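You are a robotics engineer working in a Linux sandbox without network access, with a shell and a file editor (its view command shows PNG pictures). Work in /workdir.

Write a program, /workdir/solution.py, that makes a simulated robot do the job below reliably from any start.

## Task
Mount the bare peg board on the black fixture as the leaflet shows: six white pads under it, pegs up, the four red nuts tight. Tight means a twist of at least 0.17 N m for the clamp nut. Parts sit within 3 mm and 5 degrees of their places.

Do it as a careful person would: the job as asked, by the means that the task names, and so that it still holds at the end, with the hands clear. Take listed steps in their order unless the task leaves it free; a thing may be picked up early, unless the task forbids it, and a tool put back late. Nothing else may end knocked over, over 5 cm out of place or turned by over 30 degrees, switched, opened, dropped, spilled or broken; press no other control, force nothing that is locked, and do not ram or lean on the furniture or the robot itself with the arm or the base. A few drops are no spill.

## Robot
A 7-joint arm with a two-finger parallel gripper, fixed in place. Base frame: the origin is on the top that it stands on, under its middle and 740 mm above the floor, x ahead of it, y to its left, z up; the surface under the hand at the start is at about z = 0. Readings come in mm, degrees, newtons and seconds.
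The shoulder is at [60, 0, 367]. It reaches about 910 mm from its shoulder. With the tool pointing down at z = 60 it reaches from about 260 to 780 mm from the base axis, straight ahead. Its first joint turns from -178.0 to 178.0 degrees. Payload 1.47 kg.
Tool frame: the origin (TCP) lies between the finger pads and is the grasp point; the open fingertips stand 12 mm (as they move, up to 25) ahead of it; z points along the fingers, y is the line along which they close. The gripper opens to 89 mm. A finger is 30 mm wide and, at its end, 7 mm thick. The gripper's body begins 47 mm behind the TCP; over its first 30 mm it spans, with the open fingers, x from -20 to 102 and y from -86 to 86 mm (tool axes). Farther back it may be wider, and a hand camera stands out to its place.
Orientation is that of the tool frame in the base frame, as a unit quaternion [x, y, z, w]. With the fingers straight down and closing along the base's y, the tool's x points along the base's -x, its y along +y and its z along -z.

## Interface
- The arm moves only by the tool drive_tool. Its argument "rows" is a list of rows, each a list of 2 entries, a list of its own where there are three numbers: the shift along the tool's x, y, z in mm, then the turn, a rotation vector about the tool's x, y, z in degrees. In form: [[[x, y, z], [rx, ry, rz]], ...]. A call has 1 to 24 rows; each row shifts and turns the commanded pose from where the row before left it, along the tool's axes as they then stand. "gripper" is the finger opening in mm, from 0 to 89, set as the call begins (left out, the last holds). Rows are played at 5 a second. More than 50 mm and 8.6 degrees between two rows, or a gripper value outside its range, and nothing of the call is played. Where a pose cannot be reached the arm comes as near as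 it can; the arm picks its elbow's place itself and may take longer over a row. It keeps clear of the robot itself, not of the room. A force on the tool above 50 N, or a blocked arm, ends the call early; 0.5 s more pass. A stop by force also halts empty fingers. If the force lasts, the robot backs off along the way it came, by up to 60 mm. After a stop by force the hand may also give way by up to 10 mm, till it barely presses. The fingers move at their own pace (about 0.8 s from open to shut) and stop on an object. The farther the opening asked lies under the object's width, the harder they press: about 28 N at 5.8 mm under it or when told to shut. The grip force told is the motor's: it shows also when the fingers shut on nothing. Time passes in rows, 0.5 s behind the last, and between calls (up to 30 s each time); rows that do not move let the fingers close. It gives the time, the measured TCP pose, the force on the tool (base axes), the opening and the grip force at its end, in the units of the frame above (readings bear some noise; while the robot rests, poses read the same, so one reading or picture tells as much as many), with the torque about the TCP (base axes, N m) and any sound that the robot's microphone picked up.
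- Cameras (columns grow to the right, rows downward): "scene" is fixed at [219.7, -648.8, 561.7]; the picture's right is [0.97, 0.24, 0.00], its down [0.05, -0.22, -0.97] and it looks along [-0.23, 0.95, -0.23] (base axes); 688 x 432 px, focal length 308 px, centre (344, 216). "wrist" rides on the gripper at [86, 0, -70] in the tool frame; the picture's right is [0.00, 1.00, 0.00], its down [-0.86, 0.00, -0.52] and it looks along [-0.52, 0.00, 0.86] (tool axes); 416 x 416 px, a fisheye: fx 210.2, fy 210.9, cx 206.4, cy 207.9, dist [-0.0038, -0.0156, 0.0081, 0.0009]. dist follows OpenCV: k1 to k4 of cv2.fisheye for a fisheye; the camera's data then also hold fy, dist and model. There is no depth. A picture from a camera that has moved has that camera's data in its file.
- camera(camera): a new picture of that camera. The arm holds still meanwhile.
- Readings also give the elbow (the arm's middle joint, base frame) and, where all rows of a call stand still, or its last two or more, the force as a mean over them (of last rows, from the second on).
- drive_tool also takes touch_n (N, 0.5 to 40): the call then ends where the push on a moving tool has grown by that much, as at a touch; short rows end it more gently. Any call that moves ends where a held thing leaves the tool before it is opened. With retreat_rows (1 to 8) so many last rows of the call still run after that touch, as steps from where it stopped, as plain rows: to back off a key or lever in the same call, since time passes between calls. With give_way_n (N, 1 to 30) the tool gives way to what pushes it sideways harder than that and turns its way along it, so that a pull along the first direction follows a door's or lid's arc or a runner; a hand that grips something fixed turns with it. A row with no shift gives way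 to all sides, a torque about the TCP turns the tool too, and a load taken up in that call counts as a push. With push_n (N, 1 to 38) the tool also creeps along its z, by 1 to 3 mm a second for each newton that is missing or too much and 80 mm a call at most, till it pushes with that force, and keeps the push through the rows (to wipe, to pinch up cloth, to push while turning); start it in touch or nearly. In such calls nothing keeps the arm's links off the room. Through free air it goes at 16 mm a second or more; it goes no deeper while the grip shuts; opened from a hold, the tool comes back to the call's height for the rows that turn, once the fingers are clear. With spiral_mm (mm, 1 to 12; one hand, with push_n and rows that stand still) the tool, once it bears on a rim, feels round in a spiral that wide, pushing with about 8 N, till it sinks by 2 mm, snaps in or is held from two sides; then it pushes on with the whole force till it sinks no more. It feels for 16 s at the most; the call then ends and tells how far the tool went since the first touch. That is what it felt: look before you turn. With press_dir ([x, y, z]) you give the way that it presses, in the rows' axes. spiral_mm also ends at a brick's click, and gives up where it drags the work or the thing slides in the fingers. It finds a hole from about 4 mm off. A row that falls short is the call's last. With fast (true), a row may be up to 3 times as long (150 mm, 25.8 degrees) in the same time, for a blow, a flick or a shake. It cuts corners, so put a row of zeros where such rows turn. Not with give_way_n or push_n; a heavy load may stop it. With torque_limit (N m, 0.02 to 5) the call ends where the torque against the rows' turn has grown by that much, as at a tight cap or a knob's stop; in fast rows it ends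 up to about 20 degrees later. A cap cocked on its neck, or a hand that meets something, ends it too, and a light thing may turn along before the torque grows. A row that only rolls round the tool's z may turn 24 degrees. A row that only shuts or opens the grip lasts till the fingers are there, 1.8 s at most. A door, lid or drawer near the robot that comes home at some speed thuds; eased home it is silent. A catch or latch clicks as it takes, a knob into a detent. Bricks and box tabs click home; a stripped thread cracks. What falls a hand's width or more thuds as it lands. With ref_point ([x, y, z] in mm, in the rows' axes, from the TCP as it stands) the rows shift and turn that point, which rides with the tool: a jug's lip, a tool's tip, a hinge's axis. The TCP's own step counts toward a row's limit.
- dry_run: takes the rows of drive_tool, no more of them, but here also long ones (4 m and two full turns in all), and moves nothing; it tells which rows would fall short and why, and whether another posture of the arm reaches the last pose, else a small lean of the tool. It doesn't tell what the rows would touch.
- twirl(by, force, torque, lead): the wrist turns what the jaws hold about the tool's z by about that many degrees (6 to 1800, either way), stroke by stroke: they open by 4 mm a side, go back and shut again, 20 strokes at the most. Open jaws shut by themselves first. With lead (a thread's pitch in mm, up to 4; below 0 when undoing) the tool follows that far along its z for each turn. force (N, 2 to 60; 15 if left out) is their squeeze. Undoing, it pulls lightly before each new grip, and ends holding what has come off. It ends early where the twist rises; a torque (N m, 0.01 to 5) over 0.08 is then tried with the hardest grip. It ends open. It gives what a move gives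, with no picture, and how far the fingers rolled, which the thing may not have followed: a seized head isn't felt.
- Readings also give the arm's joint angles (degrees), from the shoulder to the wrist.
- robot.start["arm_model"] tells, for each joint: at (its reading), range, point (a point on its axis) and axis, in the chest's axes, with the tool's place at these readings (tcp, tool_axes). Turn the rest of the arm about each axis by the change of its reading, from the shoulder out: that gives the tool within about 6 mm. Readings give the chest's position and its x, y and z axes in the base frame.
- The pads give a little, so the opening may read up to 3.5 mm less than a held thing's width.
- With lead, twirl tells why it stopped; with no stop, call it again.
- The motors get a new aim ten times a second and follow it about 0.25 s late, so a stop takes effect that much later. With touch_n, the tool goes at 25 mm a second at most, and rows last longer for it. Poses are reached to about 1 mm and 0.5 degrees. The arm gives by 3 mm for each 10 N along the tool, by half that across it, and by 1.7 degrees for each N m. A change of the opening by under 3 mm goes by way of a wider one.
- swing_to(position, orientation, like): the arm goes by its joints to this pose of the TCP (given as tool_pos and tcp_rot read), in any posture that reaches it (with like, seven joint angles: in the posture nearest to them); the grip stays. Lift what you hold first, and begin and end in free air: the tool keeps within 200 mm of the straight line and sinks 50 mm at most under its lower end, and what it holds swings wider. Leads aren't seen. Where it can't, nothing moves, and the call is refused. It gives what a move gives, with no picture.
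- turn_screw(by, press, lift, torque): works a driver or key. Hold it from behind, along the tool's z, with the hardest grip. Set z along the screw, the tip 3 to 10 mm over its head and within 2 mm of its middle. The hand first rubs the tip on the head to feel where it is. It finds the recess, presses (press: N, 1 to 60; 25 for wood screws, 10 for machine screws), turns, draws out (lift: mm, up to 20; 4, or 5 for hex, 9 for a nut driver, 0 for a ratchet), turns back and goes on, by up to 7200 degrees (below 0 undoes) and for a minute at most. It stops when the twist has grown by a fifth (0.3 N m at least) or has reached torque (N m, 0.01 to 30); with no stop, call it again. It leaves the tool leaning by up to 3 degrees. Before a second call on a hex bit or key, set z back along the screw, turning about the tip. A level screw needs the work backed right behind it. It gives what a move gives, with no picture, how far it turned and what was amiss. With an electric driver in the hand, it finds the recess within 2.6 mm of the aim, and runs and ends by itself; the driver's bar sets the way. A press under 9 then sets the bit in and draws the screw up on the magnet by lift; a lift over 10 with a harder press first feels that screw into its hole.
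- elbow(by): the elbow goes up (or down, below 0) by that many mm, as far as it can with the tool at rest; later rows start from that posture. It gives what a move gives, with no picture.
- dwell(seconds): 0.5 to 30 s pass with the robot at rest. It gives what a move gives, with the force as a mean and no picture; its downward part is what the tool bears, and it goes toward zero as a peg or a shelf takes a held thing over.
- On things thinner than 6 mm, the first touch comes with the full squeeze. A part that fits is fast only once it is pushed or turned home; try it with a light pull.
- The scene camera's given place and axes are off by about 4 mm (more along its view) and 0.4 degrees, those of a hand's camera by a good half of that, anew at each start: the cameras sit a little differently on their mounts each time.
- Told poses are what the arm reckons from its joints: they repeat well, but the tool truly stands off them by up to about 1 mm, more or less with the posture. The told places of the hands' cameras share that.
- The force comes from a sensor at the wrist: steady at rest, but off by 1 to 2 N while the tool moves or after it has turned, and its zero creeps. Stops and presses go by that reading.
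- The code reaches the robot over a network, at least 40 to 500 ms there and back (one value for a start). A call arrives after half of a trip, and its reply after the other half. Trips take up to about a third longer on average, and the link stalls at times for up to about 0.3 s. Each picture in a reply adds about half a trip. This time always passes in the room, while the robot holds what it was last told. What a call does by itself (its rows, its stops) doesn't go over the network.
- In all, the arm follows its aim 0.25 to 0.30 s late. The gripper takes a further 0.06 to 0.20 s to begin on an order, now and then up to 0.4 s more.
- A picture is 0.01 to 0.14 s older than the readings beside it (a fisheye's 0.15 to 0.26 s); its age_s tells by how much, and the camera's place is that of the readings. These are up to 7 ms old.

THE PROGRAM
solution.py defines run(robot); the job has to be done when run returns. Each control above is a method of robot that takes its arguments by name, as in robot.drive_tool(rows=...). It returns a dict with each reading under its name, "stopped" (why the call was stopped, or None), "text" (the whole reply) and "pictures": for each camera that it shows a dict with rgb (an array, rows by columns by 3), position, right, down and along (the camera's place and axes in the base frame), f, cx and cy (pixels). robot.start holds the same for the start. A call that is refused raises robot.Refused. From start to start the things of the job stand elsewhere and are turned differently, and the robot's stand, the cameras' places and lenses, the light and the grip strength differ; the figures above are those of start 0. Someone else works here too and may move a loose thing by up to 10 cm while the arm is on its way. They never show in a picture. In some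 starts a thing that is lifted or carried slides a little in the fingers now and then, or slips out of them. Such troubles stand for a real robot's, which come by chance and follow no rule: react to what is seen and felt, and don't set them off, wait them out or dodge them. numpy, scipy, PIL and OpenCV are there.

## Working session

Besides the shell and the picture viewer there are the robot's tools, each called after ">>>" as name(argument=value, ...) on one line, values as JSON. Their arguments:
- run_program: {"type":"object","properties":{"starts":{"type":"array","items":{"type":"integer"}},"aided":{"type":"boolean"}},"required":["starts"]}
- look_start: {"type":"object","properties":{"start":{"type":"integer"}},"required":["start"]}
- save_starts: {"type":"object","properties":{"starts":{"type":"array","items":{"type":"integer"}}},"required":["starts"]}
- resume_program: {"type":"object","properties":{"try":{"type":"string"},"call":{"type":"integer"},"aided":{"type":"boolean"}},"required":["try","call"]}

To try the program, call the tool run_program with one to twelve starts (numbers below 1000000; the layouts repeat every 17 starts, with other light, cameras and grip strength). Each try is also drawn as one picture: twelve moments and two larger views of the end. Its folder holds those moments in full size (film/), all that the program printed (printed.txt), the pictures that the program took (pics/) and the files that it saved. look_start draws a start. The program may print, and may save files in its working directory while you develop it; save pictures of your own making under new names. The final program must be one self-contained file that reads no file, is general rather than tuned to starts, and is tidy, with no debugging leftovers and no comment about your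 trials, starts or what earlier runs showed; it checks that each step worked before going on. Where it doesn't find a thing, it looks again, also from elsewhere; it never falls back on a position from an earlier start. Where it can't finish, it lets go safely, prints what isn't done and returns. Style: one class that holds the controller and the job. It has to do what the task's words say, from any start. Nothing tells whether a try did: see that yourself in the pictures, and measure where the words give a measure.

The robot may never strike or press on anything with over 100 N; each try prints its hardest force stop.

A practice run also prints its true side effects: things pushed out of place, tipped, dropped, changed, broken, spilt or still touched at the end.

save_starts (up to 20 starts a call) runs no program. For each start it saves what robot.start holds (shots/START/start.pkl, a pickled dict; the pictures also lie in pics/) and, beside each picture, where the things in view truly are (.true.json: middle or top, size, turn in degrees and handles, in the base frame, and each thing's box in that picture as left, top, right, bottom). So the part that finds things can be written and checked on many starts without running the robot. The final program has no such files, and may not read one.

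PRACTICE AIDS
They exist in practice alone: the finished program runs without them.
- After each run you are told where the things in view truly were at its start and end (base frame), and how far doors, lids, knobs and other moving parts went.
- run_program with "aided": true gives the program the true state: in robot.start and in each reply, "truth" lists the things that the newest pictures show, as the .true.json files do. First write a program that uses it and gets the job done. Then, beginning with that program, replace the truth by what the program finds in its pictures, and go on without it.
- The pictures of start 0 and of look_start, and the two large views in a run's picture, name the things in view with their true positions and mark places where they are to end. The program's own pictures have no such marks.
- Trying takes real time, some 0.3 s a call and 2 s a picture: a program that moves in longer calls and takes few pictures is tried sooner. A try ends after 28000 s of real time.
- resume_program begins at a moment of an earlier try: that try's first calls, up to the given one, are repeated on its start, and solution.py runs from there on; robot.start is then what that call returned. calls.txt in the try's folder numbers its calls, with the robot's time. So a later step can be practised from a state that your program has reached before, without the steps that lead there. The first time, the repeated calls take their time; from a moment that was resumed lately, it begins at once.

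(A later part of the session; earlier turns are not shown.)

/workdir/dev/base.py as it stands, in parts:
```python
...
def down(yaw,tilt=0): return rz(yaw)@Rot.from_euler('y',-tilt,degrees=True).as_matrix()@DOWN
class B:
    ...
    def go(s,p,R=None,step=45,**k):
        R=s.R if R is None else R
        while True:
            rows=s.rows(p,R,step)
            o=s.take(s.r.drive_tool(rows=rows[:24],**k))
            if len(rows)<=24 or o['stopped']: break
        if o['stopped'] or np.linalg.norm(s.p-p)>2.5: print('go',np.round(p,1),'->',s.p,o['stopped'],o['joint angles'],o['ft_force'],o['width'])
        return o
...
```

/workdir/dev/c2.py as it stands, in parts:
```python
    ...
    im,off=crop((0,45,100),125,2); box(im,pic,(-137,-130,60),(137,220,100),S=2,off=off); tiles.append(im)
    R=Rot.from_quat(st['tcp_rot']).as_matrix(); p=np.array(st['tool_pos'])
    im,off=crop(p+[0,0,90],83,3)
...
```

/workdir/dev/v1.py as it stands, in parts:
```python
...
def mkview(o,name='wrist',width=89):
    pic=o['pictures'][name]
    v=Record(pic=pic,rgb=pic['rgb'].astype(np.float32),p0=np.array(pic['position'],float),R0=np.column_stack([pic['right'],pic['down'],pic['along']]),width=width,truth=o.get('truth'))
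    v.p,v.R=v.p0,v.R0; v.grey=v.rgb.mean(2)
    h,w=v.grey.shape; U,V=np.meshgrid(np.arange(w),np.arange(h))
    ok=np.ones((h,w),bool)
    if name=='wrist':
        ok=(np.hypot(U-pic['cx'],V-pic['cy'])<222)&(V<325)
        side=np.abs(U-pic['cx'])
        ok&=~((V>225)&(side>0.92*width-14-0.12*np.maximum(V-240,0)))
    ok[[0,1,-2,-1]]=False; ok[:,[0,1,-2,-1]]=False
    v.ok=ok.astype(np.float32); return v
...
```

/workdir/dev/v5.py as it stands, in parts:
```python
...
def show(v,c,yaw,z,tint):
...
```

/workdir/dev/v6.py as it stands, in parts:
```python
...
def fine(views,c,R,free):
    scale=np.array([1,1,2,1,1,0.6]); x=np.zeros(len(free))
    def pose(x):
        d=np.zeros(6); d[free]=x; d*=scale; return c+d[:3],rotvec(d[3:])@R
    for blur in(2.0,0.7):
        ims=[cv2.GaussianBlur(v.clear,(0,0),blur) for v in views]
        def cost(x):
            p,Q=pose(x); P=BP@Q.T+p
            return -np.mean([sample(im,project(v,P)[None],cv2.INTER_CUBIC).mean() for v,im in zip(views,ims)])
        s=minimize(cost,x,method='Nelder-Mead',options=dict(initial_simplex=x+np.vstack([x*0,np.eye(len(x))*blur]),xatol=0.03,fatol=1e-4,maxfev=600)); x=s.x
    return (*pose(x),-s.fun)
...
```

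View /workdir/dev/a.png

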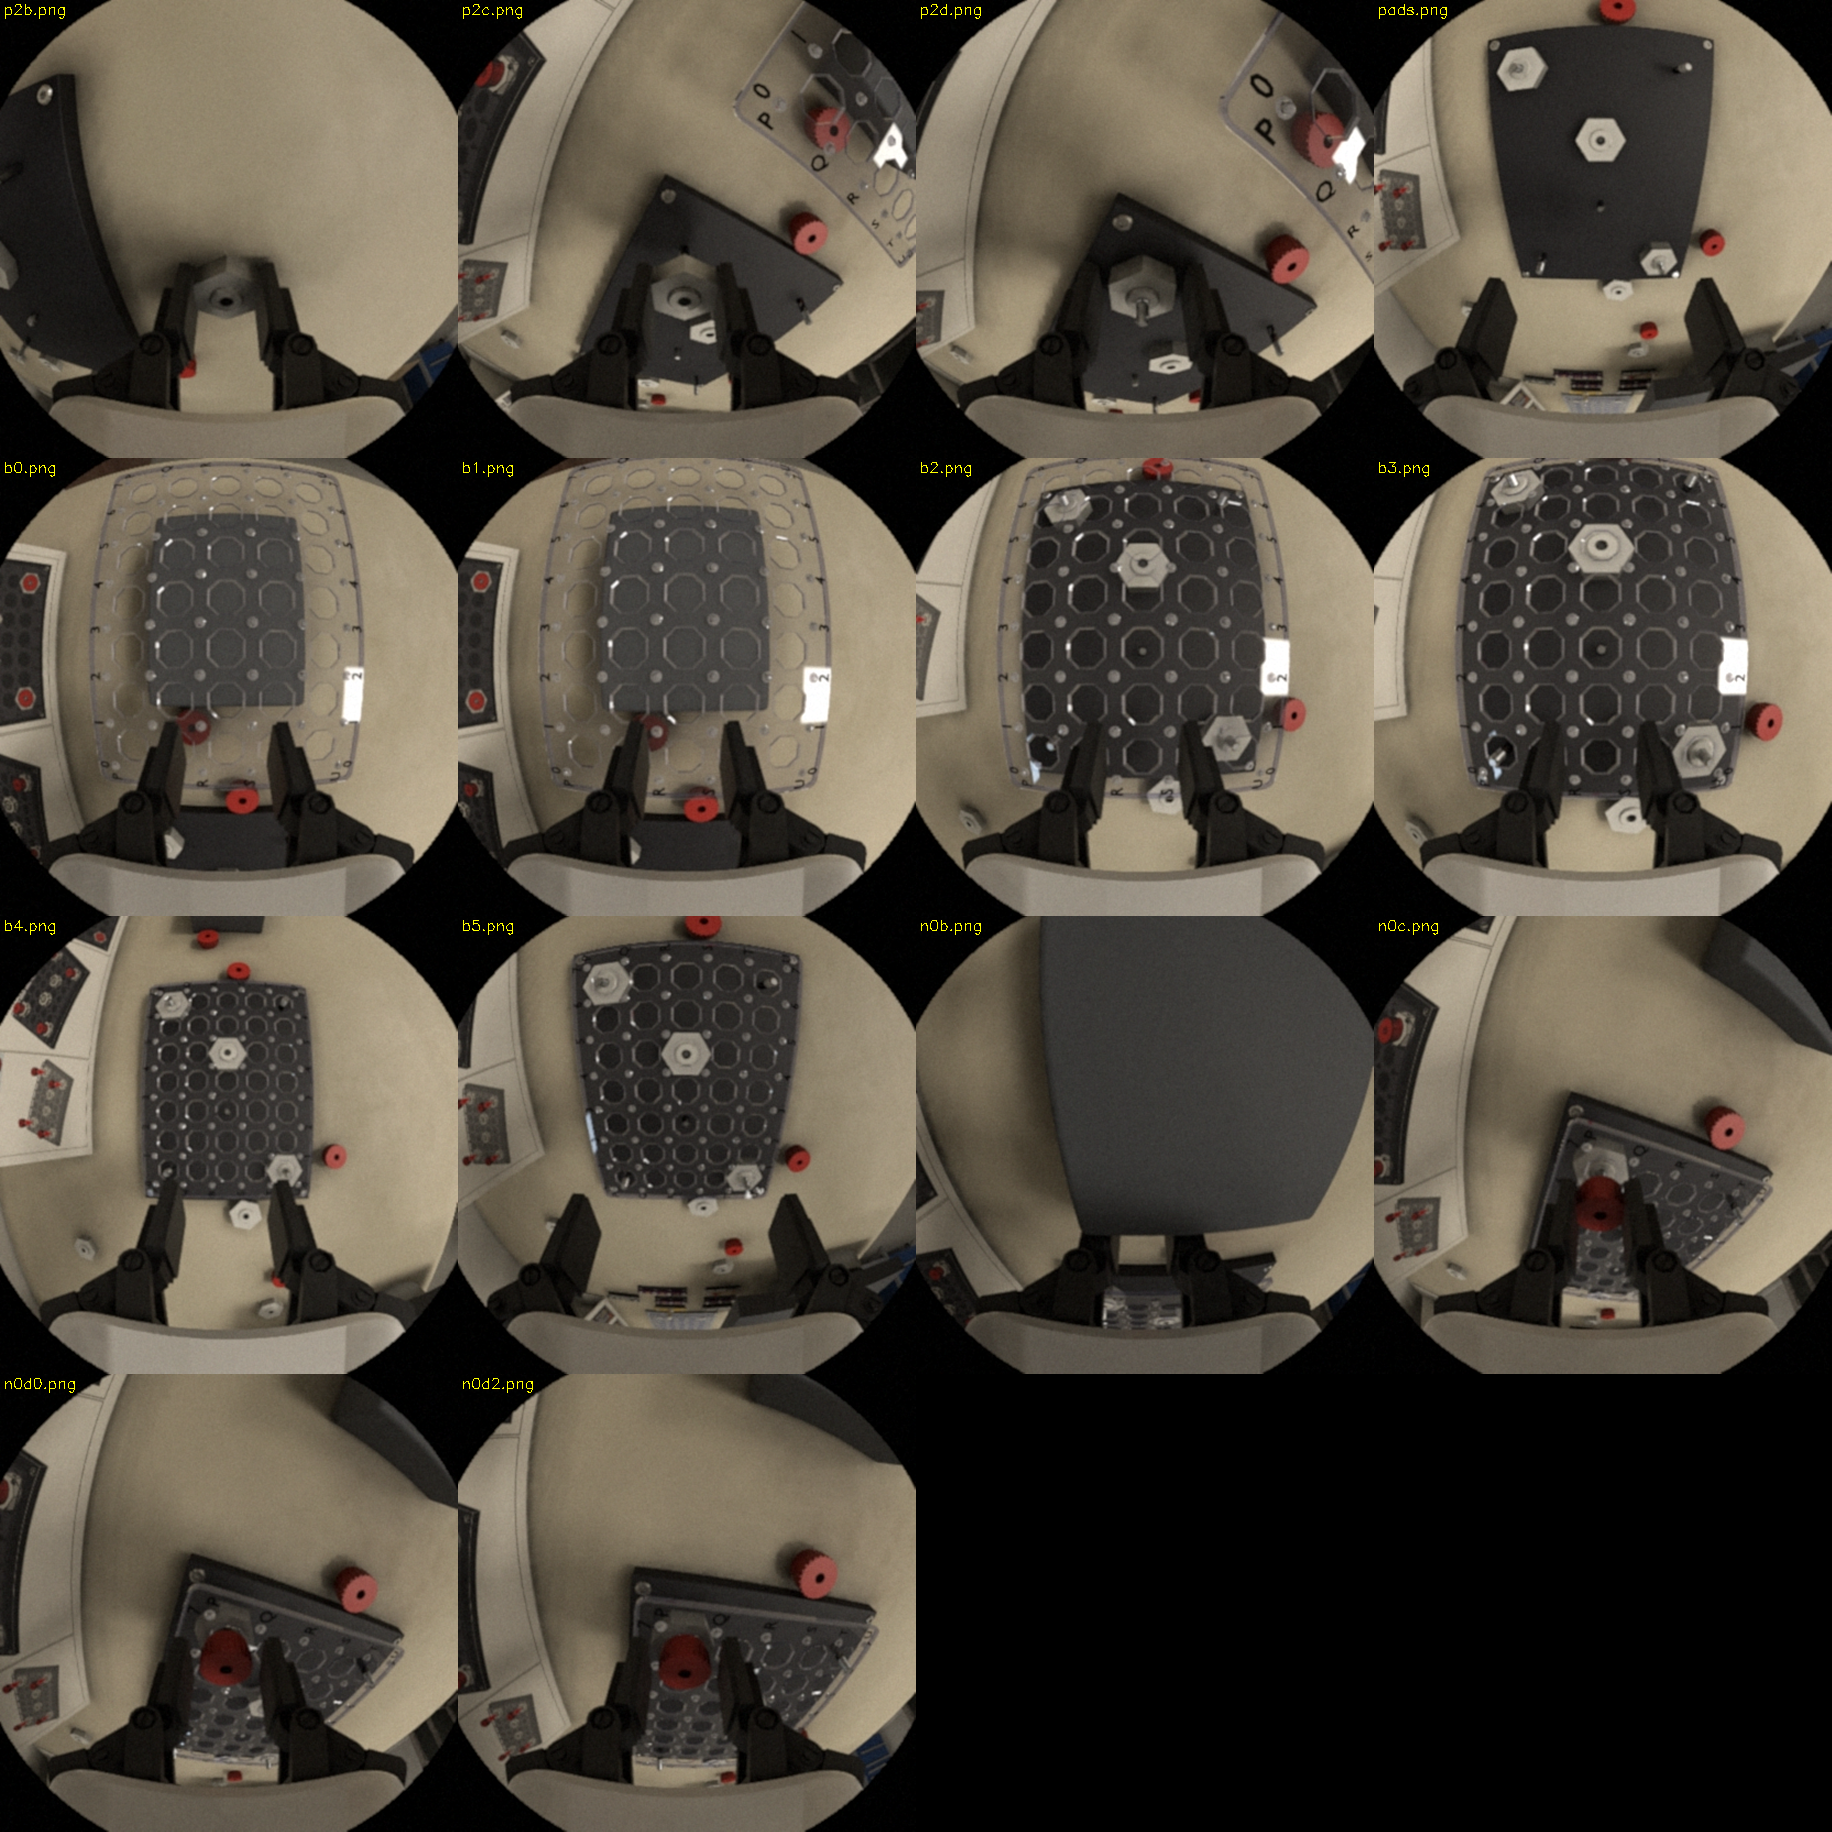

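```bash
mkdir -p /workdir/dev && cd /workdir/dev && cat > prog.py <<'EOF'
"""Mount the peg board on its fixture: two middle pads, four corner pads, the board, four tight nuts.

Lengths are in mm and angles in degrees. A stance is (x, y, z, heading, lean, roll) of the TCP: the heading
is the side on which the hand camera stands, and a positive lean points the fingers toward that side.
"""
from itertools import product
from types import SimpleNamespace as Record

import cv2
import numpy as np
from scipy.ndimage import gaussian_filter1d
from scipy.optimize import least_squares, minimize
from scipy.spatial.transform import Rotation

# The kit. Heights are above the table, places are in the plate's frame.
PLATE, BLOCK, BOARD = (236, 176, 12), (118, 88, 45), (223, 167)
PINS, PIN_TOP = [(28, 0), (-28, 0)], 23.3
STUDS, STUD_TOP = [(84, 56), (-84, -56), (-84, 56), (84, -56)], 38.7
THREAD_START, THREAD_PITCH, NUT_TORQUE = 32.5, 1.0, 0.25
FACE_ON_BLOCK, FACE_SEATED, BOARD_GRIP = 47.5, 26.0, 38.0
PAD = Record(name="pad", radius=18, height=14, grip=31.0, hole=15.2, tip_height=2.0)
NUT = Record(name="nut", radius=12.5, height=16, grip=23.4, hole=16.7, tip_height=5.5)

# The robot.
SHOULDER = np.array([60.0, 0.0, 367.0])
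CAMERA = np.array([86.0, 0.0, -70.0])
SIGHT = np.array([-0.174, 0.0, 0.985])
WIDE, HIGH = 89, 345
STILL = [[0, 0, 0], [0, 0, 0]]
UP = np.array([0.0, 0.0, 1.0])

# The chart of unknown obstacles: its cell size, its half width and the heights of its layers.
CELL, EXTENT, LAYERS = 4, 640, np.arange(26, 300, 17)


def wrap(angle, period=360):
    return (angle + period / 2) % period - period / 2


def length(vectors):
    return np.linalg.norm(vectors, axis=-1)


def unit(vectors):
    return vectors / (length(vectors)[..., None] + 1e-9)


def turn(vector):
    return cv2.Rodrigues(np.radians(np.array(vector, float)))[0]


def spin(angle):
    return turn(UP * angle)


def circle(count):
    angles = (np.arange(count) + 0.5) * 2 * np.pi / count
    return np.stack([np.cos(angles), np.sin(angles), 0 * angles], -1)


def grid(centre, axes, half, step):
    """Points on a rectangle spanned by the first two axes."""
    x, y = np.meshgrid(*[np.arange(-h, h + step / 2, step) for h in half])
    return centre + x[..., None] * axes[:, 0] + y[..., None] * axes[:, 1]


def outline(size, step, gap):
    """Points along a rectangle's sides, with their outward normals."""
    points, normals = [], []
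    for side in range(4):
        out, along, _ = spin(90 * side).T
        half = size[1 - side % 2] / 2 - gap
        points += [out * size[side % 2] / 2 + along * s for s in np.arange(-half, half + 1, step)]
        normals += [out] * (len(points) - len(normals))
    return np.array(points), np.array(normals)


def axes_of(stance):
    return Rotation.from_euler("ZYX", stance[..., 3:] * [1, -1, 1], degrees=True).as_matrix() * [1, -1, -1]


def stance_of(position, axes):
    return np.r_[position, Rotation.from_matrix(axes * [1, -1, -1]).as_euler("ZYX", degrees=True) * [1, -1, 1]]


def azimuth(point):
    return np.degrees(np.arctan2(point[..., 1] - SHOULDER[1], point[..., 0] - SHOULDER[0]))


def shifted(stance, shift):
    return stance + np.concatenate([shift, np.zeros_like(shift)], -1)


def backed(stance, distance):
    return shifted(stance, -distance * axes_of(stance)[..., 2])


def between(start, goal, pace):
    """Stances from start to goal that keep the wrist from winding round."""
    first, last = (np.r_[s[:3], wrap(s[3] - azimuth(s)), s[4:]] for s in (start, goal))
    count = max(1, int(np.ceil(length(last[:3] - first[:3]) / pace)))
    while True:
        stances = np.linspace(first, last, count + 1)
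        stances[:, 3] += azimuth(stances)
        if length(wrap(np.diff(stances[:, 3:], axis=0))).max() < 7:
            return stances[1:]
        count += 1


def strain(stances):
    """How far the last joint is turned at each stance; infinite where the arm does not reach it."""
    axes = axes_of(stances)
    pointing = axes[..., 2]
    flange = stances[..., :3] - 247 * pointing - SHOULDER
    offset = radial = unit(flange * [1, 1, 0])
    for _ in range(3):
        wrist = flange - 76 * offset
        span = length(wrist)
        at_wrist = np.arccos(np.clip((span ** 2 + 351 ** 2 - 298 ** 2) / (2 * 351 * span), -1, 1))
        slope = (np.arcsin(wrist[..., 2] / span) - at_wrist - np.radians(12.75))[..., None]
        forearm = np.cos(slope) * unit(wrist * [1, 1, 0]) + np.sin(slope) * UP
        offset = unit(forearm - pointing * np.sum(forearm * pointing, -1, keepdims=True))
        offset = offset * np.sign(np.sum(offset * radial, -1, keepdims=True))
    roll = np.degrees(np.arccos(np.clip(np.sum(offset * axes[..., 0], -1), -1, 1)))
    return np.where((span > 185) & (span < 638) & (roll < 160), roll, np.inf)


def fingertip(width):
    """How far the fingertips stand ahead of the TCP at this opening."""
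    return np.interp(width, [0, 15, 31, 40, 50, 60, 70, 89], [24.2, 25.2, 24.7, 24.1, 22.7, 21.1, 18.6, 12])


def hand_balls(width):
    """Balls (x, y, z, radius) in the tool frame that cover the hand, with a small margin."""
    tip, half = fingertip(width), width / 2
    side = [(x, half + y, tip - z, 2.5) for x, y, z in product(range(-14, 15, 7), (1, 6), (1, 10, 20))]
    side += [(x, half + 8, tip - 32, 10) for x in (-7, 7)]
    side += [(0, half + 16, tip - 45, 16), (0, half + 28, -58, 17), (0, 50, -80, 17), (0, 24, -69, 25),
             (0, 18, -105, 40), (0, 10, -140, 42)]
    middle = [(0, 0, -69, 25), (0, 0, -180, 48), (0, 0, -220, 48), (0, 0, -270, 58), (-38, 0, -107, 29),
              (88, 0, -76, 26), (60, 0, -105, 14)]
    return np.vstack([side, np.array(side) * [1, -1, 1, 1], middle])


def solid(centre, yaw, size, bottom, top, corner=0):
    """An upright prism over a rectangle with rounded corners."""
    return Record(centre=np.array(centre[:2], float), axes=spin(yaw)[:2, :2], corner=corner,
                  half=np.array(size[:2]) / 2 - corner, bottom=bottom, top=top)


def post(centre, radius, bottom, top):
    return solid(centre, 0, (2 * radius, 2 * radius), bottom, top, radius)


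def distance(points, solids):
    """Distance from each point to the nearest solid, negative inside."""
    nearest = np.full(points.shape[:-1], np.inf)
    for body in solids:
        over = np.abs((points[..., :2] - body.centre) @ body.axes) - body.half
        side = length(np.maximum(over, 0)) + np.minimum(over.max(-1), 0) - body.corner
        rise = np.maximum(points[..., 2] - body.top, body.bottom - points[..., 2])
        gap = np.hypot(np.maximum(side, 0), np.maximum(rise, 0)) + np.minimum(np.maximum(side, rise), 0)
        nearest = np.minimum(nearest, gap)
    return nearest


def in_sight(eye, points, solids, margin):
    """Whether the lines from the points to the eye pass the solids."""
    steps = np.minimum(np.geomspace(3, 300, 18), length(eye - points)[..., None])
    rays = points[..., None, :] + steps[..., None] * unit(eye - points)[..., None, :]
    return distance(rays, solids).min(-1) > margin


def project(view, points):
    picture, local = view.picture, (points - view.eye) @ view.axes
    radius = length(local[..., :2]) + 1e-9
    angle = np.arctan2(radius, local[..., 2])
    if picture.get("model") == "fisheye":
        angle = np.minimum(angle, 1.5)
        scale = angle * np.polyval([*picture["dist"][::-1], 1], angle ** 2) / radius
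    else:
        scale = np.tan(np.minimum(angle, 1.5)) / radius
    focal = [picture["f"], picture.get("fy", picture["f"])]
    return local[..., :2] * scale[..., None] * focal + [picture["cx"], picture["cy"]]


def sample(image, pixels, mode=cv2.INTER_LINEAR):
    shape = pixels.shape[:-1]
    table = pixels.astype(np.float32).reshape(shape[0] if len(shape) > 1 else 1, -1, 2)
    return cv2.remap(np.asarray(image, np.float32), table, None, mode).reshape(shape + image.shape[2:])


def ring_mean(image, inner, outer, step):
    """Mean of an image over a ring (or a disc) round each of its points."""
    reach = step * (outer // step + 1)
    radius = length(grid(0, np.eye(3), (reach, reach), step))
    kernel = np.clip((outer - radius) / step + 0.5, 0, 1)
    if inner:
        kernel *= np.clip((radius - inner) / step + 0.5, 0, 1)
    return cv2.filter2D(image, -1, np.float32(kernel / kernel.sum()), borderType=cv2.BORDER_CONSTANT)


def peak(image):
    return np.unravel_index(image.argmax(), image.shape)


def dark_rectangles(view, size, centre, half, step):
    """Evenly dark tops of this size with brighter surroundings, as (score, centre, yaw), best first."""
    def box_mean(image, box, shift=(0, 0)):
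        kernel = tuple(int(side / step) | 1 for side in box)
        weight = cv2.blur(valid, kernel)
        mean = np.where(weight > 0.4, cv2.blur(image * valid, kernel) / np.maximum(weight, 0.4), np.nan)
        return np.roll(mean, [-round(s / step) for s in shift], (1, 0))

    long, short, top = size
    found = []
    for yaw in range(0, 180, 5):
        points = grid(np.r_[centre[:2], top], spin(yaw), (half, half), step)
        pixels = project(view, points)
        light, valid = np.log(sample(view.grey, pixels) + 8), sample(view.valid, pixels)
        inside, squares = (box_mean(light ** power, (long - 16, short - 16)) for power in (1, 2))
        sides = [box_mean(light, (20, short), (sign * (long / 2 + 22), 0)) for sign in (-1, 1)]
        sides += [box_mean(light, (long, 20), (0, sign * (short / 2 + 22))) for sign in (-1, 1)]
        contrast = np.nan_to_num(np.array(sides) - inside, nan=0.3)
        spread = np.sqrt(np.maximum(squares - inside ** 2, 0))
        score = np.nan_to_num((contrast.min(0) + contrast.mean(0)) / 2 - 1.5 * spread, nan=-9)
        for _ in range(4):
            best = peak(score)
            found.append((score[best], points[best], yaw))
            score[length(points - points[best]) < short] = -9
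    distinct = []
    for entry in sorted(found, key=lambda entry: -entry[0]):
        if all(length(entry[1] - other[1]) > short for other in distinct):
            distinct.append(entry)
    return distinct[:4]


def dark_edges(view, points, normals, reach):
    """Where a dark thing ends near these points of its outline: pixels, directions, and which are sound."""
    pixels = project(view, points)
    along = unit(project(view, points + np.cross(UP, normals)) - pixels)
    across = along[:, ::-1] * [1, -1]
    across *= np.sign(np.sum((project(view, points + normals) - pixels) * across, 1, keepdims=True))
    steps = np.arange(-reach, reach + 0.1, 0.25)
    strips = (pixels[:, None, None] + steps[:, None, None] * across[:, None, None]
              + np.arange(-2, 3)[:, None] * along[:, None, None])
    profile = sample(view.grey, strips, cv2.INTER_CUBIC).mean(2)
    valid = sample(view.valid, strips).min(2) > 0.9
    slope = 4 * gaussian_filter1d(profile, 2.5, axis=1, order=1)
    strength = valid * slope / (np.maximum(profile, 0) + 10)
    row, last = np.arange(len(points)), len(steps) - 1
    at = np.clip(strength.argmax(1), 1, last - 1)
    for _ in range(8):
        at = np.clip(at - 1 + np.argmax([slope[row, at + k] for k in (-1, 0, 1)], 0), 1, last - 1)
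    before, top, after = (slope[row, at + k] for k in (-1, 0, 1))
    offset = steps[at] + 0.25 * np.clip((before - after) / np.minimum(2 * (before - 2 * top + after), -1e-6), -1, 1)
    sound = (strength[row, at] > 0.08) & (at > 1) & (at < last - 1)
    sound &= valid[row, np.minimum(at + 6, last)] & valid[row, np.maximum(at - 6, 0)]
    return pixels + offset[:, None] * across, across, sound


def dark_hole(view, centre, axes, reach):
    """The middle of a part's bore near centre, in the plane of the first two axes, and its contrast."""
    points = grid(centre, axes, (reach + 8, reach + 8), 0.25)
    red = sample(view.rgb[..., 0], project(view, points))
    rim = ring_mean(red, 4.8, 7, 0.25)
    contrast = np.where(length(points - centre) > reach, -1, (rim - ring_mean(red, 0, 2.8, 0.25)) / (rim + 5))
    return points[peak(contrast)], contrast.max()


def hexagon(view, centre):
    """The direction in which a pad's flats face, and how clearly it shows."""
    normals = circle(360)
    step = max(1.0, 0.8 * length(view.eye - centre) / view.picture["f"])
    points = (centre + normals[:, None, None] * (PAD.grip / 2 + np.array([-step, step]))[:, None, None]
              + np.cross(UP, normals)[:, None, None] * np.linspace(-7, 7, 9)[:, None])
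    pixels = project(view, points)
    light, pale = (-np.diff(sample(image, pixels).mean(2))[:, 0] for image in (np.log(view.grey + 8), view.pale))
    sixfold = np.mean((np.abs(light) + 3 * pale) * (normals[:, 0] + 1j * normals[:, 1]) ** 6)
    return np.degrees(np.angle(sixfold)) / 6, abs(sixfold)


def board_marks():
    """Points of the clear board that catch the light: the rims of its holes, its pegs and its edge."""
    holes = grid(0, np.eye(3), (84, 56), 28).reshape(-1, 1, 3)
    octagon = np.array([spin(angle) @ [10, y, 0] for angle in range(0, 360, 45) for y in (-2.6, 0, 2.6)])
    pegs = grid(2.5 * UP, np.eye(3), (98, 70), 28).reshape(-1, 1, 3)
    edge = outline(np.array(BOARD) - 2, 2, 6)[0] - UP
    return np.vstack([(holes + octagon).reshape(-1, 3), (pegs + circle(4)).reshape(-1, 3), edge])


MARKS = board_marks()


def match_board(views, centre, axes, reach):
    """Slide the board's pattern over one plane: (score, centre, axes) of the best place."""
    pattern = np.zeros((121, 161), np.float32)
    np.add.at(pattern, tuple(np.round(MARKS[:, 1::-1] / 1.5 + [60, 80]).astype(int).T), 1 / len(MARKS))
    points = grid(centre, axes, (120 + reach, 90 + reach), 1.5)
    glints = sum(sample(view.glints, project(view, points)) for view in views)
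    score = cv2.matchTemplate(glints, cv2.GaussianBlur(pattern, (0, 0), 0.8), cv2.TM_CCORR)
    row, column = peak(score)
    return score.max(), points[row + 60, column + 80], axes


def fit_board(view, centre, axes):
    """Refine the board's pose in all six ways."""
    def pose(change):
        change = change * [1, 1, 2, 1, 1, 0.6]
        return centre + change[:3], turn(change[3:]) @ axes

    def cost(change):
        middle, frame = pose(change)
        return -sample(glints, project(view, MARKS @ frame.T + middle), cv2.INTER_CUBIC).mean()

    best = np.zeros(6)
    for blur in (2.0, 0.7):
        glints = cv2.GaussianBlur(view.glints, (0, 0), blur)
        simplex = best + blur * np.vstack([np.zeros(6), np.eye(6)])
        best = minimize(cost, best, method="Nelder-Mead",
                        options=dict(initial_simplex=simplex, xatol=0.03, fatol=1e-4, maxfev=600)).x
    middle, frame = pose(best)
    return Record(centre=middle, axes=frame, score=-cost(best))


def yaw_of(axes):
    return np.degrees(np.arctan2(axes[1, 0], axes[0, 0]))


class PegBoardJob:
    """The arm's controller, what it knows of the table, and the steps of the leaflet."""

    def __init__(self, robot):
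        self.robot = robot
        self.held = None
        self.mount = np.zeros(6)
        self.tint = self.plate = self.board = self.block = self.clutter = None
        self.views, self.loose, self.traces = [], [], []
        self.pads, self.nuts = [], []
        self.read(robot.start)

    def run(self):
        steps = {"finding the kit": self.survey, "the six pads": self.mount_pads, "the board": self.mount_board,
                 "the four nuts": self.mount_nuts, "the last check": self.check_result}
        try:
            for name, step in list(steps.items()):
                step()
                del steps[name]
            print("The board is mounted and its four nuts are tight.")
        except (RuntimeError, self.robot.Refused) as trouble:
            print(f"Not done: {', '.join(steps)} ({trouble}).")
        self.leave()

    # Moving

    def read(self, reply):
        """Take over a reply's readings and return why the call was stopped."""
        self.reply, self.width = reply, reply["width"]
        self.position = np.array(reply["tool_pos"], float)
        self.axes = Rotation.from_quat(reply["tcp_rot"]).as_matrix()
        self.stance = stance_of(self.position, self.axes)
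        if self.held and ("held thing left" in (reply["stopped"] or "") or self.width < self.held.grip - 5):
            self.held = None
        return reply["stopped"]

    def rows(self, stances):
        rows, position, axes = [], self.position, self.axes
        for stance in stances:
            ahead = axes_of(stance)
            rows.append([((stance[:3] - position) @ axes).tolist(),
                         Rotation.from_matrix(axes.T @ ahead).as_rotvec(degrees=True).tolist()])
            position, axes = stance[:3], ahead
        return rows

    def follow(self, corners, pace, **options):
        """Drive through the corners at pace mm a row, pausing at each; tell whether the arm arrived."""
        stances = []
        for start, goal in zip([self.stance, *corners], corners):
            if np.abs(wrap(goal - start, 3600)).max() > 0.01:
                stances += [*between(start, goal, pace), goal]
        for first in range(0, len(stances), 24):
            part = stances[first:first + 24]
            stopped = self.read(self.robot.drive_tool(rows=self.rows(part), **options))
            askew = Rotation.from_matrix(self.axes.T @ axes_of(part[-1])).magnitude() > np.radians(1.5)
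            if stopped or askew or length(self.position - part[-1][:3]) > 6:
                return False
        return True

    def settle(self, goal):
        """Take out the last fraction of a millimetre."""
        for _ in range(3):
            if length(self.position[:2] - goal[:2]) > 0.35 or abs(self.position[2] - goal[2]) > 1:
                self.follow([goal], 10)

    def lower(self, height, touch, pace=1.4):
        """Go straight down to this height or until the hand is pushed back."""
        return self.follow([np.r_[self.stance[:2], height, self.stance[3:]]], pace, touch_n=touch)

    def grip(self, width):
        self.read(self.robot.drive_tool(rows=[STILL] * 5, gripper=width))

    def release(self, width):
        """Open the fingers and draw them back."""
        self.held = None
        self.grip(width)
        self.follow([backed(self.stance, 35)], 12)

    def rehearse(self, stances):
        """Whether the arm, in its present posture, can go through these stances."""
        picks = np.linspace(len(stances) - 1, 0, min(24, len(stances))).astype(int)[::-1]
        return "would fall short" not in self.robot.dry_run(rows=self.rows(stances[picks]))

    def routes(self, goal, width):
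        """Clear ways to a goal, lowest first: back out, cross (directly or over the plate), go in."""
        for height in (55, 70, 85, 100, 125, 160, 200, 260, HIGH):
            out, over = (backed(s, max(0, height - s[2]) / -axes_of(s)[2, 2]) for s in (self.stance, goal))
            hub = np.r_[self.plate.centre[:2], height, azimuth(self.plate.centre), 0, 0]
            for corners in ([out, over], [out, hub, over]):
                crossing = np.vstack([between(a, b, 10) for a, b in zip(corners, corners[1:])])
                stances = np.vstack([crossing, between(over, goal, 10)])
                gaps = self.clearance(stances, width)
                least = min(5, gaps[-1] - 0.5) if over[2] == goal[2] else 5
                if gaps[:len(crossing)].min() > least and gaps.min() > -0.5 and np.isfinite(strain(stances[3:])).all():
                    yield corners + [goal], np.vstack([between(self.stance, out, 30), stances])

    def travel(self, goal, width=None, onward=None):
        """Go to a stance from which the arm can also reach onward; tell whether it arrived."""
        if self.held is None and max(abs(self.reply["joint angles"][k]) for k in (2, 4)) > 60 and abs(goal[4]) < 15:
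            self.unwind()
        for _, (corners, stances) in zip(range(3), self.routes(goal, width or self.width)):
            if self.rehearse(stances if onward is None else np.vstack([stances, onward])):
                options = {} if self.held else dict(gripper=width or self.width)
                return self.follow(corners, 28 if self.held else 42, **options)
        return False

    def swing_over(self, point):
        """Rise above everything, then bring the camera over a point with the arm in its plain posture."""
        self.follow([np.r_[self.position[:2], HIGH, self.stance[3:]]], 42)
        heading = azimuth(point)
        axes = axes_of(np.array([0, 0, 0, heading, 10, 0]))
        position = np.r_[point[:2] - (axes @ CAMERA)[:2], HIGH]
        try:
            return not self.read(self.robot.swing_to(
                position=position.tolist(), orientation=Rotation.from_matrix(axes).as_quat().tolist(),
                like=[float(heading), 0, 0, 125, 0, 55, 0]))
        except self.robot.Refused:
            return False

    def unwind(self):
        """Bring a wound-up arm back to its plain posture."""
        hub = np.r_[self.plate.centre[:2], 200, azimuth(self.plate.centre), 0, 0]
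        for corners, _ in self.routes(hub, self.width):
            self.follow(corners, 42)
            self.swing_over(self.plate.centre)
            break

    def leave(self):
        """Put down whatever is held and take the hand out of the way."""
        if self.held and not (self.held.kind and self.set_aside()):
            self.lower(fingertip(self.width), 3, 2)
        if self.held:
            self.release(self.width + 6)
        if self.clutter is not None and self.position[2] < 150:
            self.travel(np.r_[self.plate.centre[:2], 200, azimuth(self.plate.centre), 0, 0], WIDE)

    # What stands where

    def at(self, place, height):
        """A place of the plate in the base frame."""
        return np.r_[(self.plate.centre + spin(self.plate.yaw) @ [*place, 0])[:2], height]

    def fittings(self):
        """The robot's foot and the kit, without the loose parts."""
        solids = [solid((0, 45), 0, (274, 350), 58, 100), post(SHOULDER, 66, 0, 420), post((-103, 175), 45, 0, 900),
                  solid(self.plate.centre, self.plate.yaw, PLATE, 0, PLATE[2])]
        solids += [post(self.at(place, 0), 3, 0, PIN_TOP if place in PINS else STUD_TOP) for place in PINS + STUDS]
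        solids += [post(self.at(place, 0), PAD.radius, 0, PLATE[2] + PAD.height) for place in self.pads]
        solids += [post(self.at(place, 0), NUT.radius, 0, FACE_SEATED + NUT.height) for place in self.nuts]
        if self.block:
            solids.append(self.block)
        if self.board and not (self.held and self.held.kind is None):
            sag = 4.5 + np.abs(self.board.axes[2, :2]) @ BOARD / 2
            face = self.board.centre[2]
            solids.append(solid(self.board.centre, yaw_of(self.board.axes), BOARD, face - sag, face + sag - 2))
        return solids

    def solids(self, without=None):
        return self.fittings() + [part.body for part in self.loose if part is not without]

    def cell(self, points):
        """Column and row of points in the chart."""
        return np.round((points[..., :2] - self.cells[0, 0, :2]) / CELL).astype(np.int32)

    def charted(self, layer, points):
        column, row = np.moveaxis(np.clip(self.cell(points), 0, len(self.cells) - 1), -1, 0)
        return layer[..., row, column]

    def shadows(self, eye, solids):
        """The cells of the table that solids hide from an eye."""
        mask, ring = np.zeros(self.cells.shape[:2], np.uint8), circle(12)[:, :2]
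        for body in solids:
            rim = body.centre + (np.sign(ring) * body.half + ring * (body.corner + 6 + eye[2] / 60)) @ body.axes.T
            heights = np.minimum([body.bottom, body.top], 0.9 * eye[2])
            cast = np.vstack([eye[:2] + (rim - eye[:2]) * eye[2] / (eye[2] - z) for z in heights])
            cv2.fillConvexPoly(mask, cv2.convexHull(self.cell(cast)), 1)
        return mask > 0

    def chart(self):
        """Chart as clutter all that is neither bare table nor a known thing.

        Small clutter counts as low. Wide clutter may be a leaning card or a wall, so it counts as rising
        steeply away from the plate.
        """
        bare, other, hidden = np.zeros((3, *self.cells.shape[:2]), bool)
        solids = self.fittings() + self.traces
        for view in self.views:
            shadow = self.shadows(view.eye, solids)
            bare |= view.bare
            other |= view.seen & ~shadow
            hidden |= shadow & view.seen
        blocked = np.uint8(~bare & (other | ~hidden))
        blocked = cv2.morphologyEx(blocked, cv2.MORPH_OPEN, np.ones((2, 2), np.uint8))
        wide = cv2.morphologyEx(blocked, cv2.MORPH_OPEN, cv2.getStructuringElement(cv2.MORPH_ELLIPSE, (19, 19)))
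        outward = unit(self.cells - self.plate.centre * [1, 1, 0])
        depth = sum(8.0 * self.charted(wide, self.cells - back * outward) for back in range(4, 140, 8))
        height = np.where(wide, 10 + 2 * depth, blocked)
        self.clutter = CELL * (np.array([cv2.distanceTransform(np.uint8(height <= floor), cv2.DIST_L2, 5)
                                         for floor in np.r_[0, LAYERS[:-1]]]) - 0.5)

    def clearance(self, stances, width, without=None):
        """The least gap between the hand, with its load, and everything else at each stance."""
        balls = np.vstack([hand_balls(width)] + ([self.held.balls] if self.held else []))
        points = stances[:, None, :3] + balls[:, :3] @ axes_of(stances).transpose(0, 2, 1)
        heights = points[..., 2]
        clutter = np.hypot(np.maximum(self.charted(self.clutter, points), 0),
                           np.maximum(heights - LAYERS[:, None, None], 0)).min(0)
        table = np.where(balls[:, 3] > 9, heights, np.inf)
        return (np.min([distance(points, self.solids(without)), clutter, table], 0) - balls[:, 3]).min(1)

    # Seeing

    def view_from(self, picture):
        """A picture with its camera's pose and a mask of the pixels that the hand does not cover."""
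        rgb = picture["rgb"].astype(np.float32)
        view = Record(picture=picture, rgb=rgb, grey=rgb.mean(2), valid=np.zeros(rgb.shape[:2], np.float32))
        view.valid[2:-2, 2:-2] = 1
        on_hand = picture.get("model") == "fisheye"
        if on_hand:
            row, column = np.indices(view.grey.shape)
            side = np.abs(column - picture["cx"])
            fingers = (row > 225) & (side > 0.92 * self.width - 14 - 0.12 * np.maximum(row - 240, 0))
            view.valid *= (np.hypot(side, row - picture["cy"]) < 222) & (row < 325) & ~fingers
        self.aim(view, self.mount * on_hand)
        return view

    @staticmethod
    def aim(view, mount):
        """Set a view's pose from the told one and a correction of the camera's mount."""
        axes = np.column_stack([view.picture[name] for name in ("right", "down", "along")])
        view.eye, view.axes = view.picture["position"] + axes @ mount[:3], axes @ turn(mount[3:])

    def snap(self, camera="wrist"):
        self.read(self.robot.drive_tool(rows=[STILL]))
        view = self.view_from(self.robot.camera(camera=camera)["pictures"][camera])
        if self.tint is not None:
            self.develop(view)
        return view

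    def develop(self, view):
        """Add colour measures that are taken against the table, so that neither light nor shadow counts."""
        def detail(image, size, scale):
            base = (cv2.medianBlur(np.uint8(np.clip(image * scale + 60, 0, 255)), size) - 59.5) / scale
            return image - base, base

        smooth = cv2.GaussianBlur(view.rgb, (0, 0), 0.7) + 4
        red, green, blue = np.moveaxis(np.log(smooth), -1, 0)
        view.pale, view.red = blue - (red + green) / 2, red - green
        if self.tint is None:
            points, normals = outline(PLATE, 4, 0)
            around = np.vstack([points + normals * gap for gap in (25, 45, 65)]) @ spin(self.plate.yaw).T
            pixels = project(view, around + self.plate.centre * [1, 1, 0])
            self.tint = [np.median(sample(image, pixels)[sample(view.valid, pixels) > 0.9])
                         for image in (view.pale, view.red)]
        view.pale, view.red = view.pale - self.tint[0], view.red - self.tint[1]
        view.table = (np.abs(view.pale) < 0.055) & (np.abs(view.red) < 0.06) & (view.valid > 0)
        view.level = np.median(view.grey[view.table] if view.table.sum() > 2000 else view.grey)
        bluish = detail((smooth[..., 2] - np.exp(self.tint[0]) * smooth[..., :2].mean(2)) / view.level, 17, 600)[0]
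        bright, ground = detail((smooth.mean(2) - 4) / view.level, 11, 120)
        view.glints = np.float32(view.valid * (np.clip(bluish / 0.035, -1, 1)
                                               + np.clip(bright / 0.06, -1, 1) * (ground < 0.65)))

    def spot(self, view, kind, floor=0):
        """The parts of one kind that lie flat at this height and show clearly in a view."""
        if kind is PAD:
            colour = (view.pale > 0.055) & (view.pale < 0.19) & (np.abs(view.red + 0.03) < 0.08)
            colour &= view.grey > (0.5 if floor else 0.25) * view.level
        else:
            colour = view.red > 0.45
        half = min(400, 1.7 * view.eye[2])
        points = grid(np.r_[view.eye[:2], floor + kind.height / 2], np.eye(3), (half, half), 2)
        cover = sample(colour * view.valid, project(view, points))
        radius = kind.grip / 2 - 1.5
        blobs = ring_mean(cover, 0, radius + 5, 2) - 0.5 * ring_mean(cover, radius + 14, radius + 20, 2)
        tops = (blobs >= cv2.dilate(blobs, np.ones((11, 11)))) & (ring_mean(cover, 0, radius, 2) > 0.65)
        fittings, parts = self.fittings(), []
        for middle in points[tops & (blobs > 0.3) & (length(points - view.eye) < 430)]:
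            centre, contrast = dark_hole(view, np.r_[middle[:2], floor + kind.hole], np.eye(3), 8)
            foot = np.r_[centre[:2], floor]
            if contrast < 0.25 or any(length(foot - part.foot) < 20 for part in parts):
                continue
            if abs(self.floor_at(foot) - floor) > 1 or not in_sight(view.eye, centre, fittings, 2):
                continue
            ring = middle + circle(36) * (radius + 17)
            pixels = project(view, ring)
            shown = (sample(view.valid, pixels) > 0.9) & in_sight(view.eye, ring * [1, 1, 0], fittings, 0)
            if not floor and (shown.sum() < 10 or sample(view.table, pixels)[shown].mean() < 0.55):
                continue
            yaw, clarity = hexagon(view, foot + 12 * UP) if kind is PAD else (0, 1)
            if clarity > 0.004:
                parts.append(Record(kind=kind, foot=foot, yaw=yaw, range=length(view.eye - centre), view=view,
                                    body=post(foot, kind.radius, floor, floor + kind.height), failed=[]))
        return parts

    def floor_at(self, point):
        """The height of what a part would lie on here."""
        above = np.r_[point[:2], 5]
        if distance(above, [solid(self.plate.centre, self.plate.yaw, PLATE, 0, 10)]) < 0:
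            return FACE_SEATED + 2 if self.board.centre[2] < FACE_SEATED + 2 else PLATE[2]
        return BLOCK[2] if distance(above, [self.block]) < 0 else 0

    def note(self, view, floors=(0,)):
        """Enter what a view shows of the bare table and of the loose parts."""
        pixels = project(view, self.cells)
        steep = length(self.cells[..., :2] - view.eye[:2]) < (1.6 if view.eye[2] > HIGH else 0.9) * view.eye[2]
        view.seen = steep & (sample(view.valid, pixels) > 0.9)
        view.bare = view.seen & (sample(view.table, pixels) > 0.5)
        self.views.append(view)
        if self.block is None:
            return
        for part in [part for kind in (PAD, NUT) for floor in floors for part in self.spot(view, kind, floor)]:
            same = [old for old in self.loose if length(old.foot - part.foot) < 20]
            if not same or part.range < max(220, same[0].range):
                part.failed = same[0].failed if same else []
                self.loose = [old for old in self.loose if length(old.foot - part.foot) >= 20] + [part]
                self.traces.append(part.body)
        for part in self.loose[:]:
            patch = project(view, part.foot + circle(8) * 7 + UP * part.kind.height / 2)
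            if part.view is not view and part.range > 0 and sample(view.table, patch).mean() > 0.8:
                if length(view.eye - part.foot) < 300 and in_sight(view.eye, part.foot + 5 * UP, self.fittings(), 2):
                    self.forget(part)

    def forget(self, part):
        self.loose = [other for other in self.loose if other is not part]

    def look(self, floors=(0,)):
        view = self.snap()
        self.note(view, floors)
        self.chart()
        return view

    def stand_before(self, point, ranges, twist=None):
        """Bring the camera to where it sees a point well, with the hand turned near twist; tell if it got there."""
        twist = wrap(self.stance[3] - azimuth(self.stance)) / 2 if twist is None else twist
        options = np.array(list(product(ranges, range(-150, 151, 30), (10, 25, 40, -5, -20))), float)
        stances = np.zeros((len(options), 6))
        stances[:, 3], stances[:, 4] = azimuth(point) + options[:, 1], options[:, 2]
        axes = axes_of(stances)
        eyes = point - options[:, :1] * (axes @ SIGHT)
        stances[:, :3] = eyes - axes @ CAMERA
        cost = np.abs(options - [ranges[0], twist, 10]) @ [0.5, 0.3, 1.5] + strain(stances) / 100
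        cost[(self.clearance(stances, WIDE) < 10) | ~in_sight(eyes, point + 20 * UP, self.fittings(), 0)] = np.inf
        return any(self.travel(stances[k], WIDE) for k in np.argsort(cost)[:4] if np.isfinite(cost[k]))

    def fit_plate(self, views, reaches, free_mount):
        """Fit the plate's outline, and with it the camera's mount if free; None if the edges disagree."""
        def edge(state):
            frame = spin(state[8])
            return points @ frame.T + [state[6], state[7], state[9]], normals @ frame.T

        def errors(state):
            outer, gaps = edge(state)[0], []
            for view, (pixels, across, sound) in zip(views, found):
                self.aim(view, state[:6])
                gaps.append((np.sum((project(view, outer) - pixels) * across, 1) + state[10])[sound])
            return np.concatenate(gaps + [0.7 * (state - prior) / spread])

        points, normals = outline(PLATE, 6, 12)
        state = np.r_[self.mount, self.plate.centre[:2], self.plate.yaw, PLATE[2], 0]
        prior = np.r_[self.mount * (not free_mount), state[6:]]
        spread = np.r_[np.repeat([8, 1.5], 3) if free_mount else [1e-3] * 6, 1e3, 1e3, 1e3, 1, 0.5]
        for reach in reaches:
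            found = []
            for view in views:
                self.aim(view, state[:6])
                outer, outward = edge(state)
                pixels, across, sound = dark_edges(view, outer, outward, reach)
                found.append((pixels, across, sound & (np.sum((view.eye - outer) * outward, 1) < 0)))
            state = least_squares(errors, state, loss="soft_l1", f_scale=reach / 16, x_scale=np.minimum(spread, 1)).x
        gaps = errors(state)[:-len(state)]
        if len(gaps) < 40 * len(views) or np.median(np.abs(gaps)) > 0.6:
            return None
        return Record(centre=np.r_[state[6:8], PLATE[2]], yaw=state[8], mount=state[:6])

    # Finding the kit

    def survey(self):
        views = self.find_plate()
        self.cells = grid(self.plate.centre * [1, 1, 0], np.eye(3), (EXTENT, EXTENT), CELL)
        self.develop(views[0])
        self.chart()
        for twist in (120, -120):
            stance = np.array([0, 0, HIGH, azimuth(self.plate.centre) + twist, 10, 0])
            stance[:2] = (self.plate.centre - axes_of(stance) @ CAMERA)[:2]
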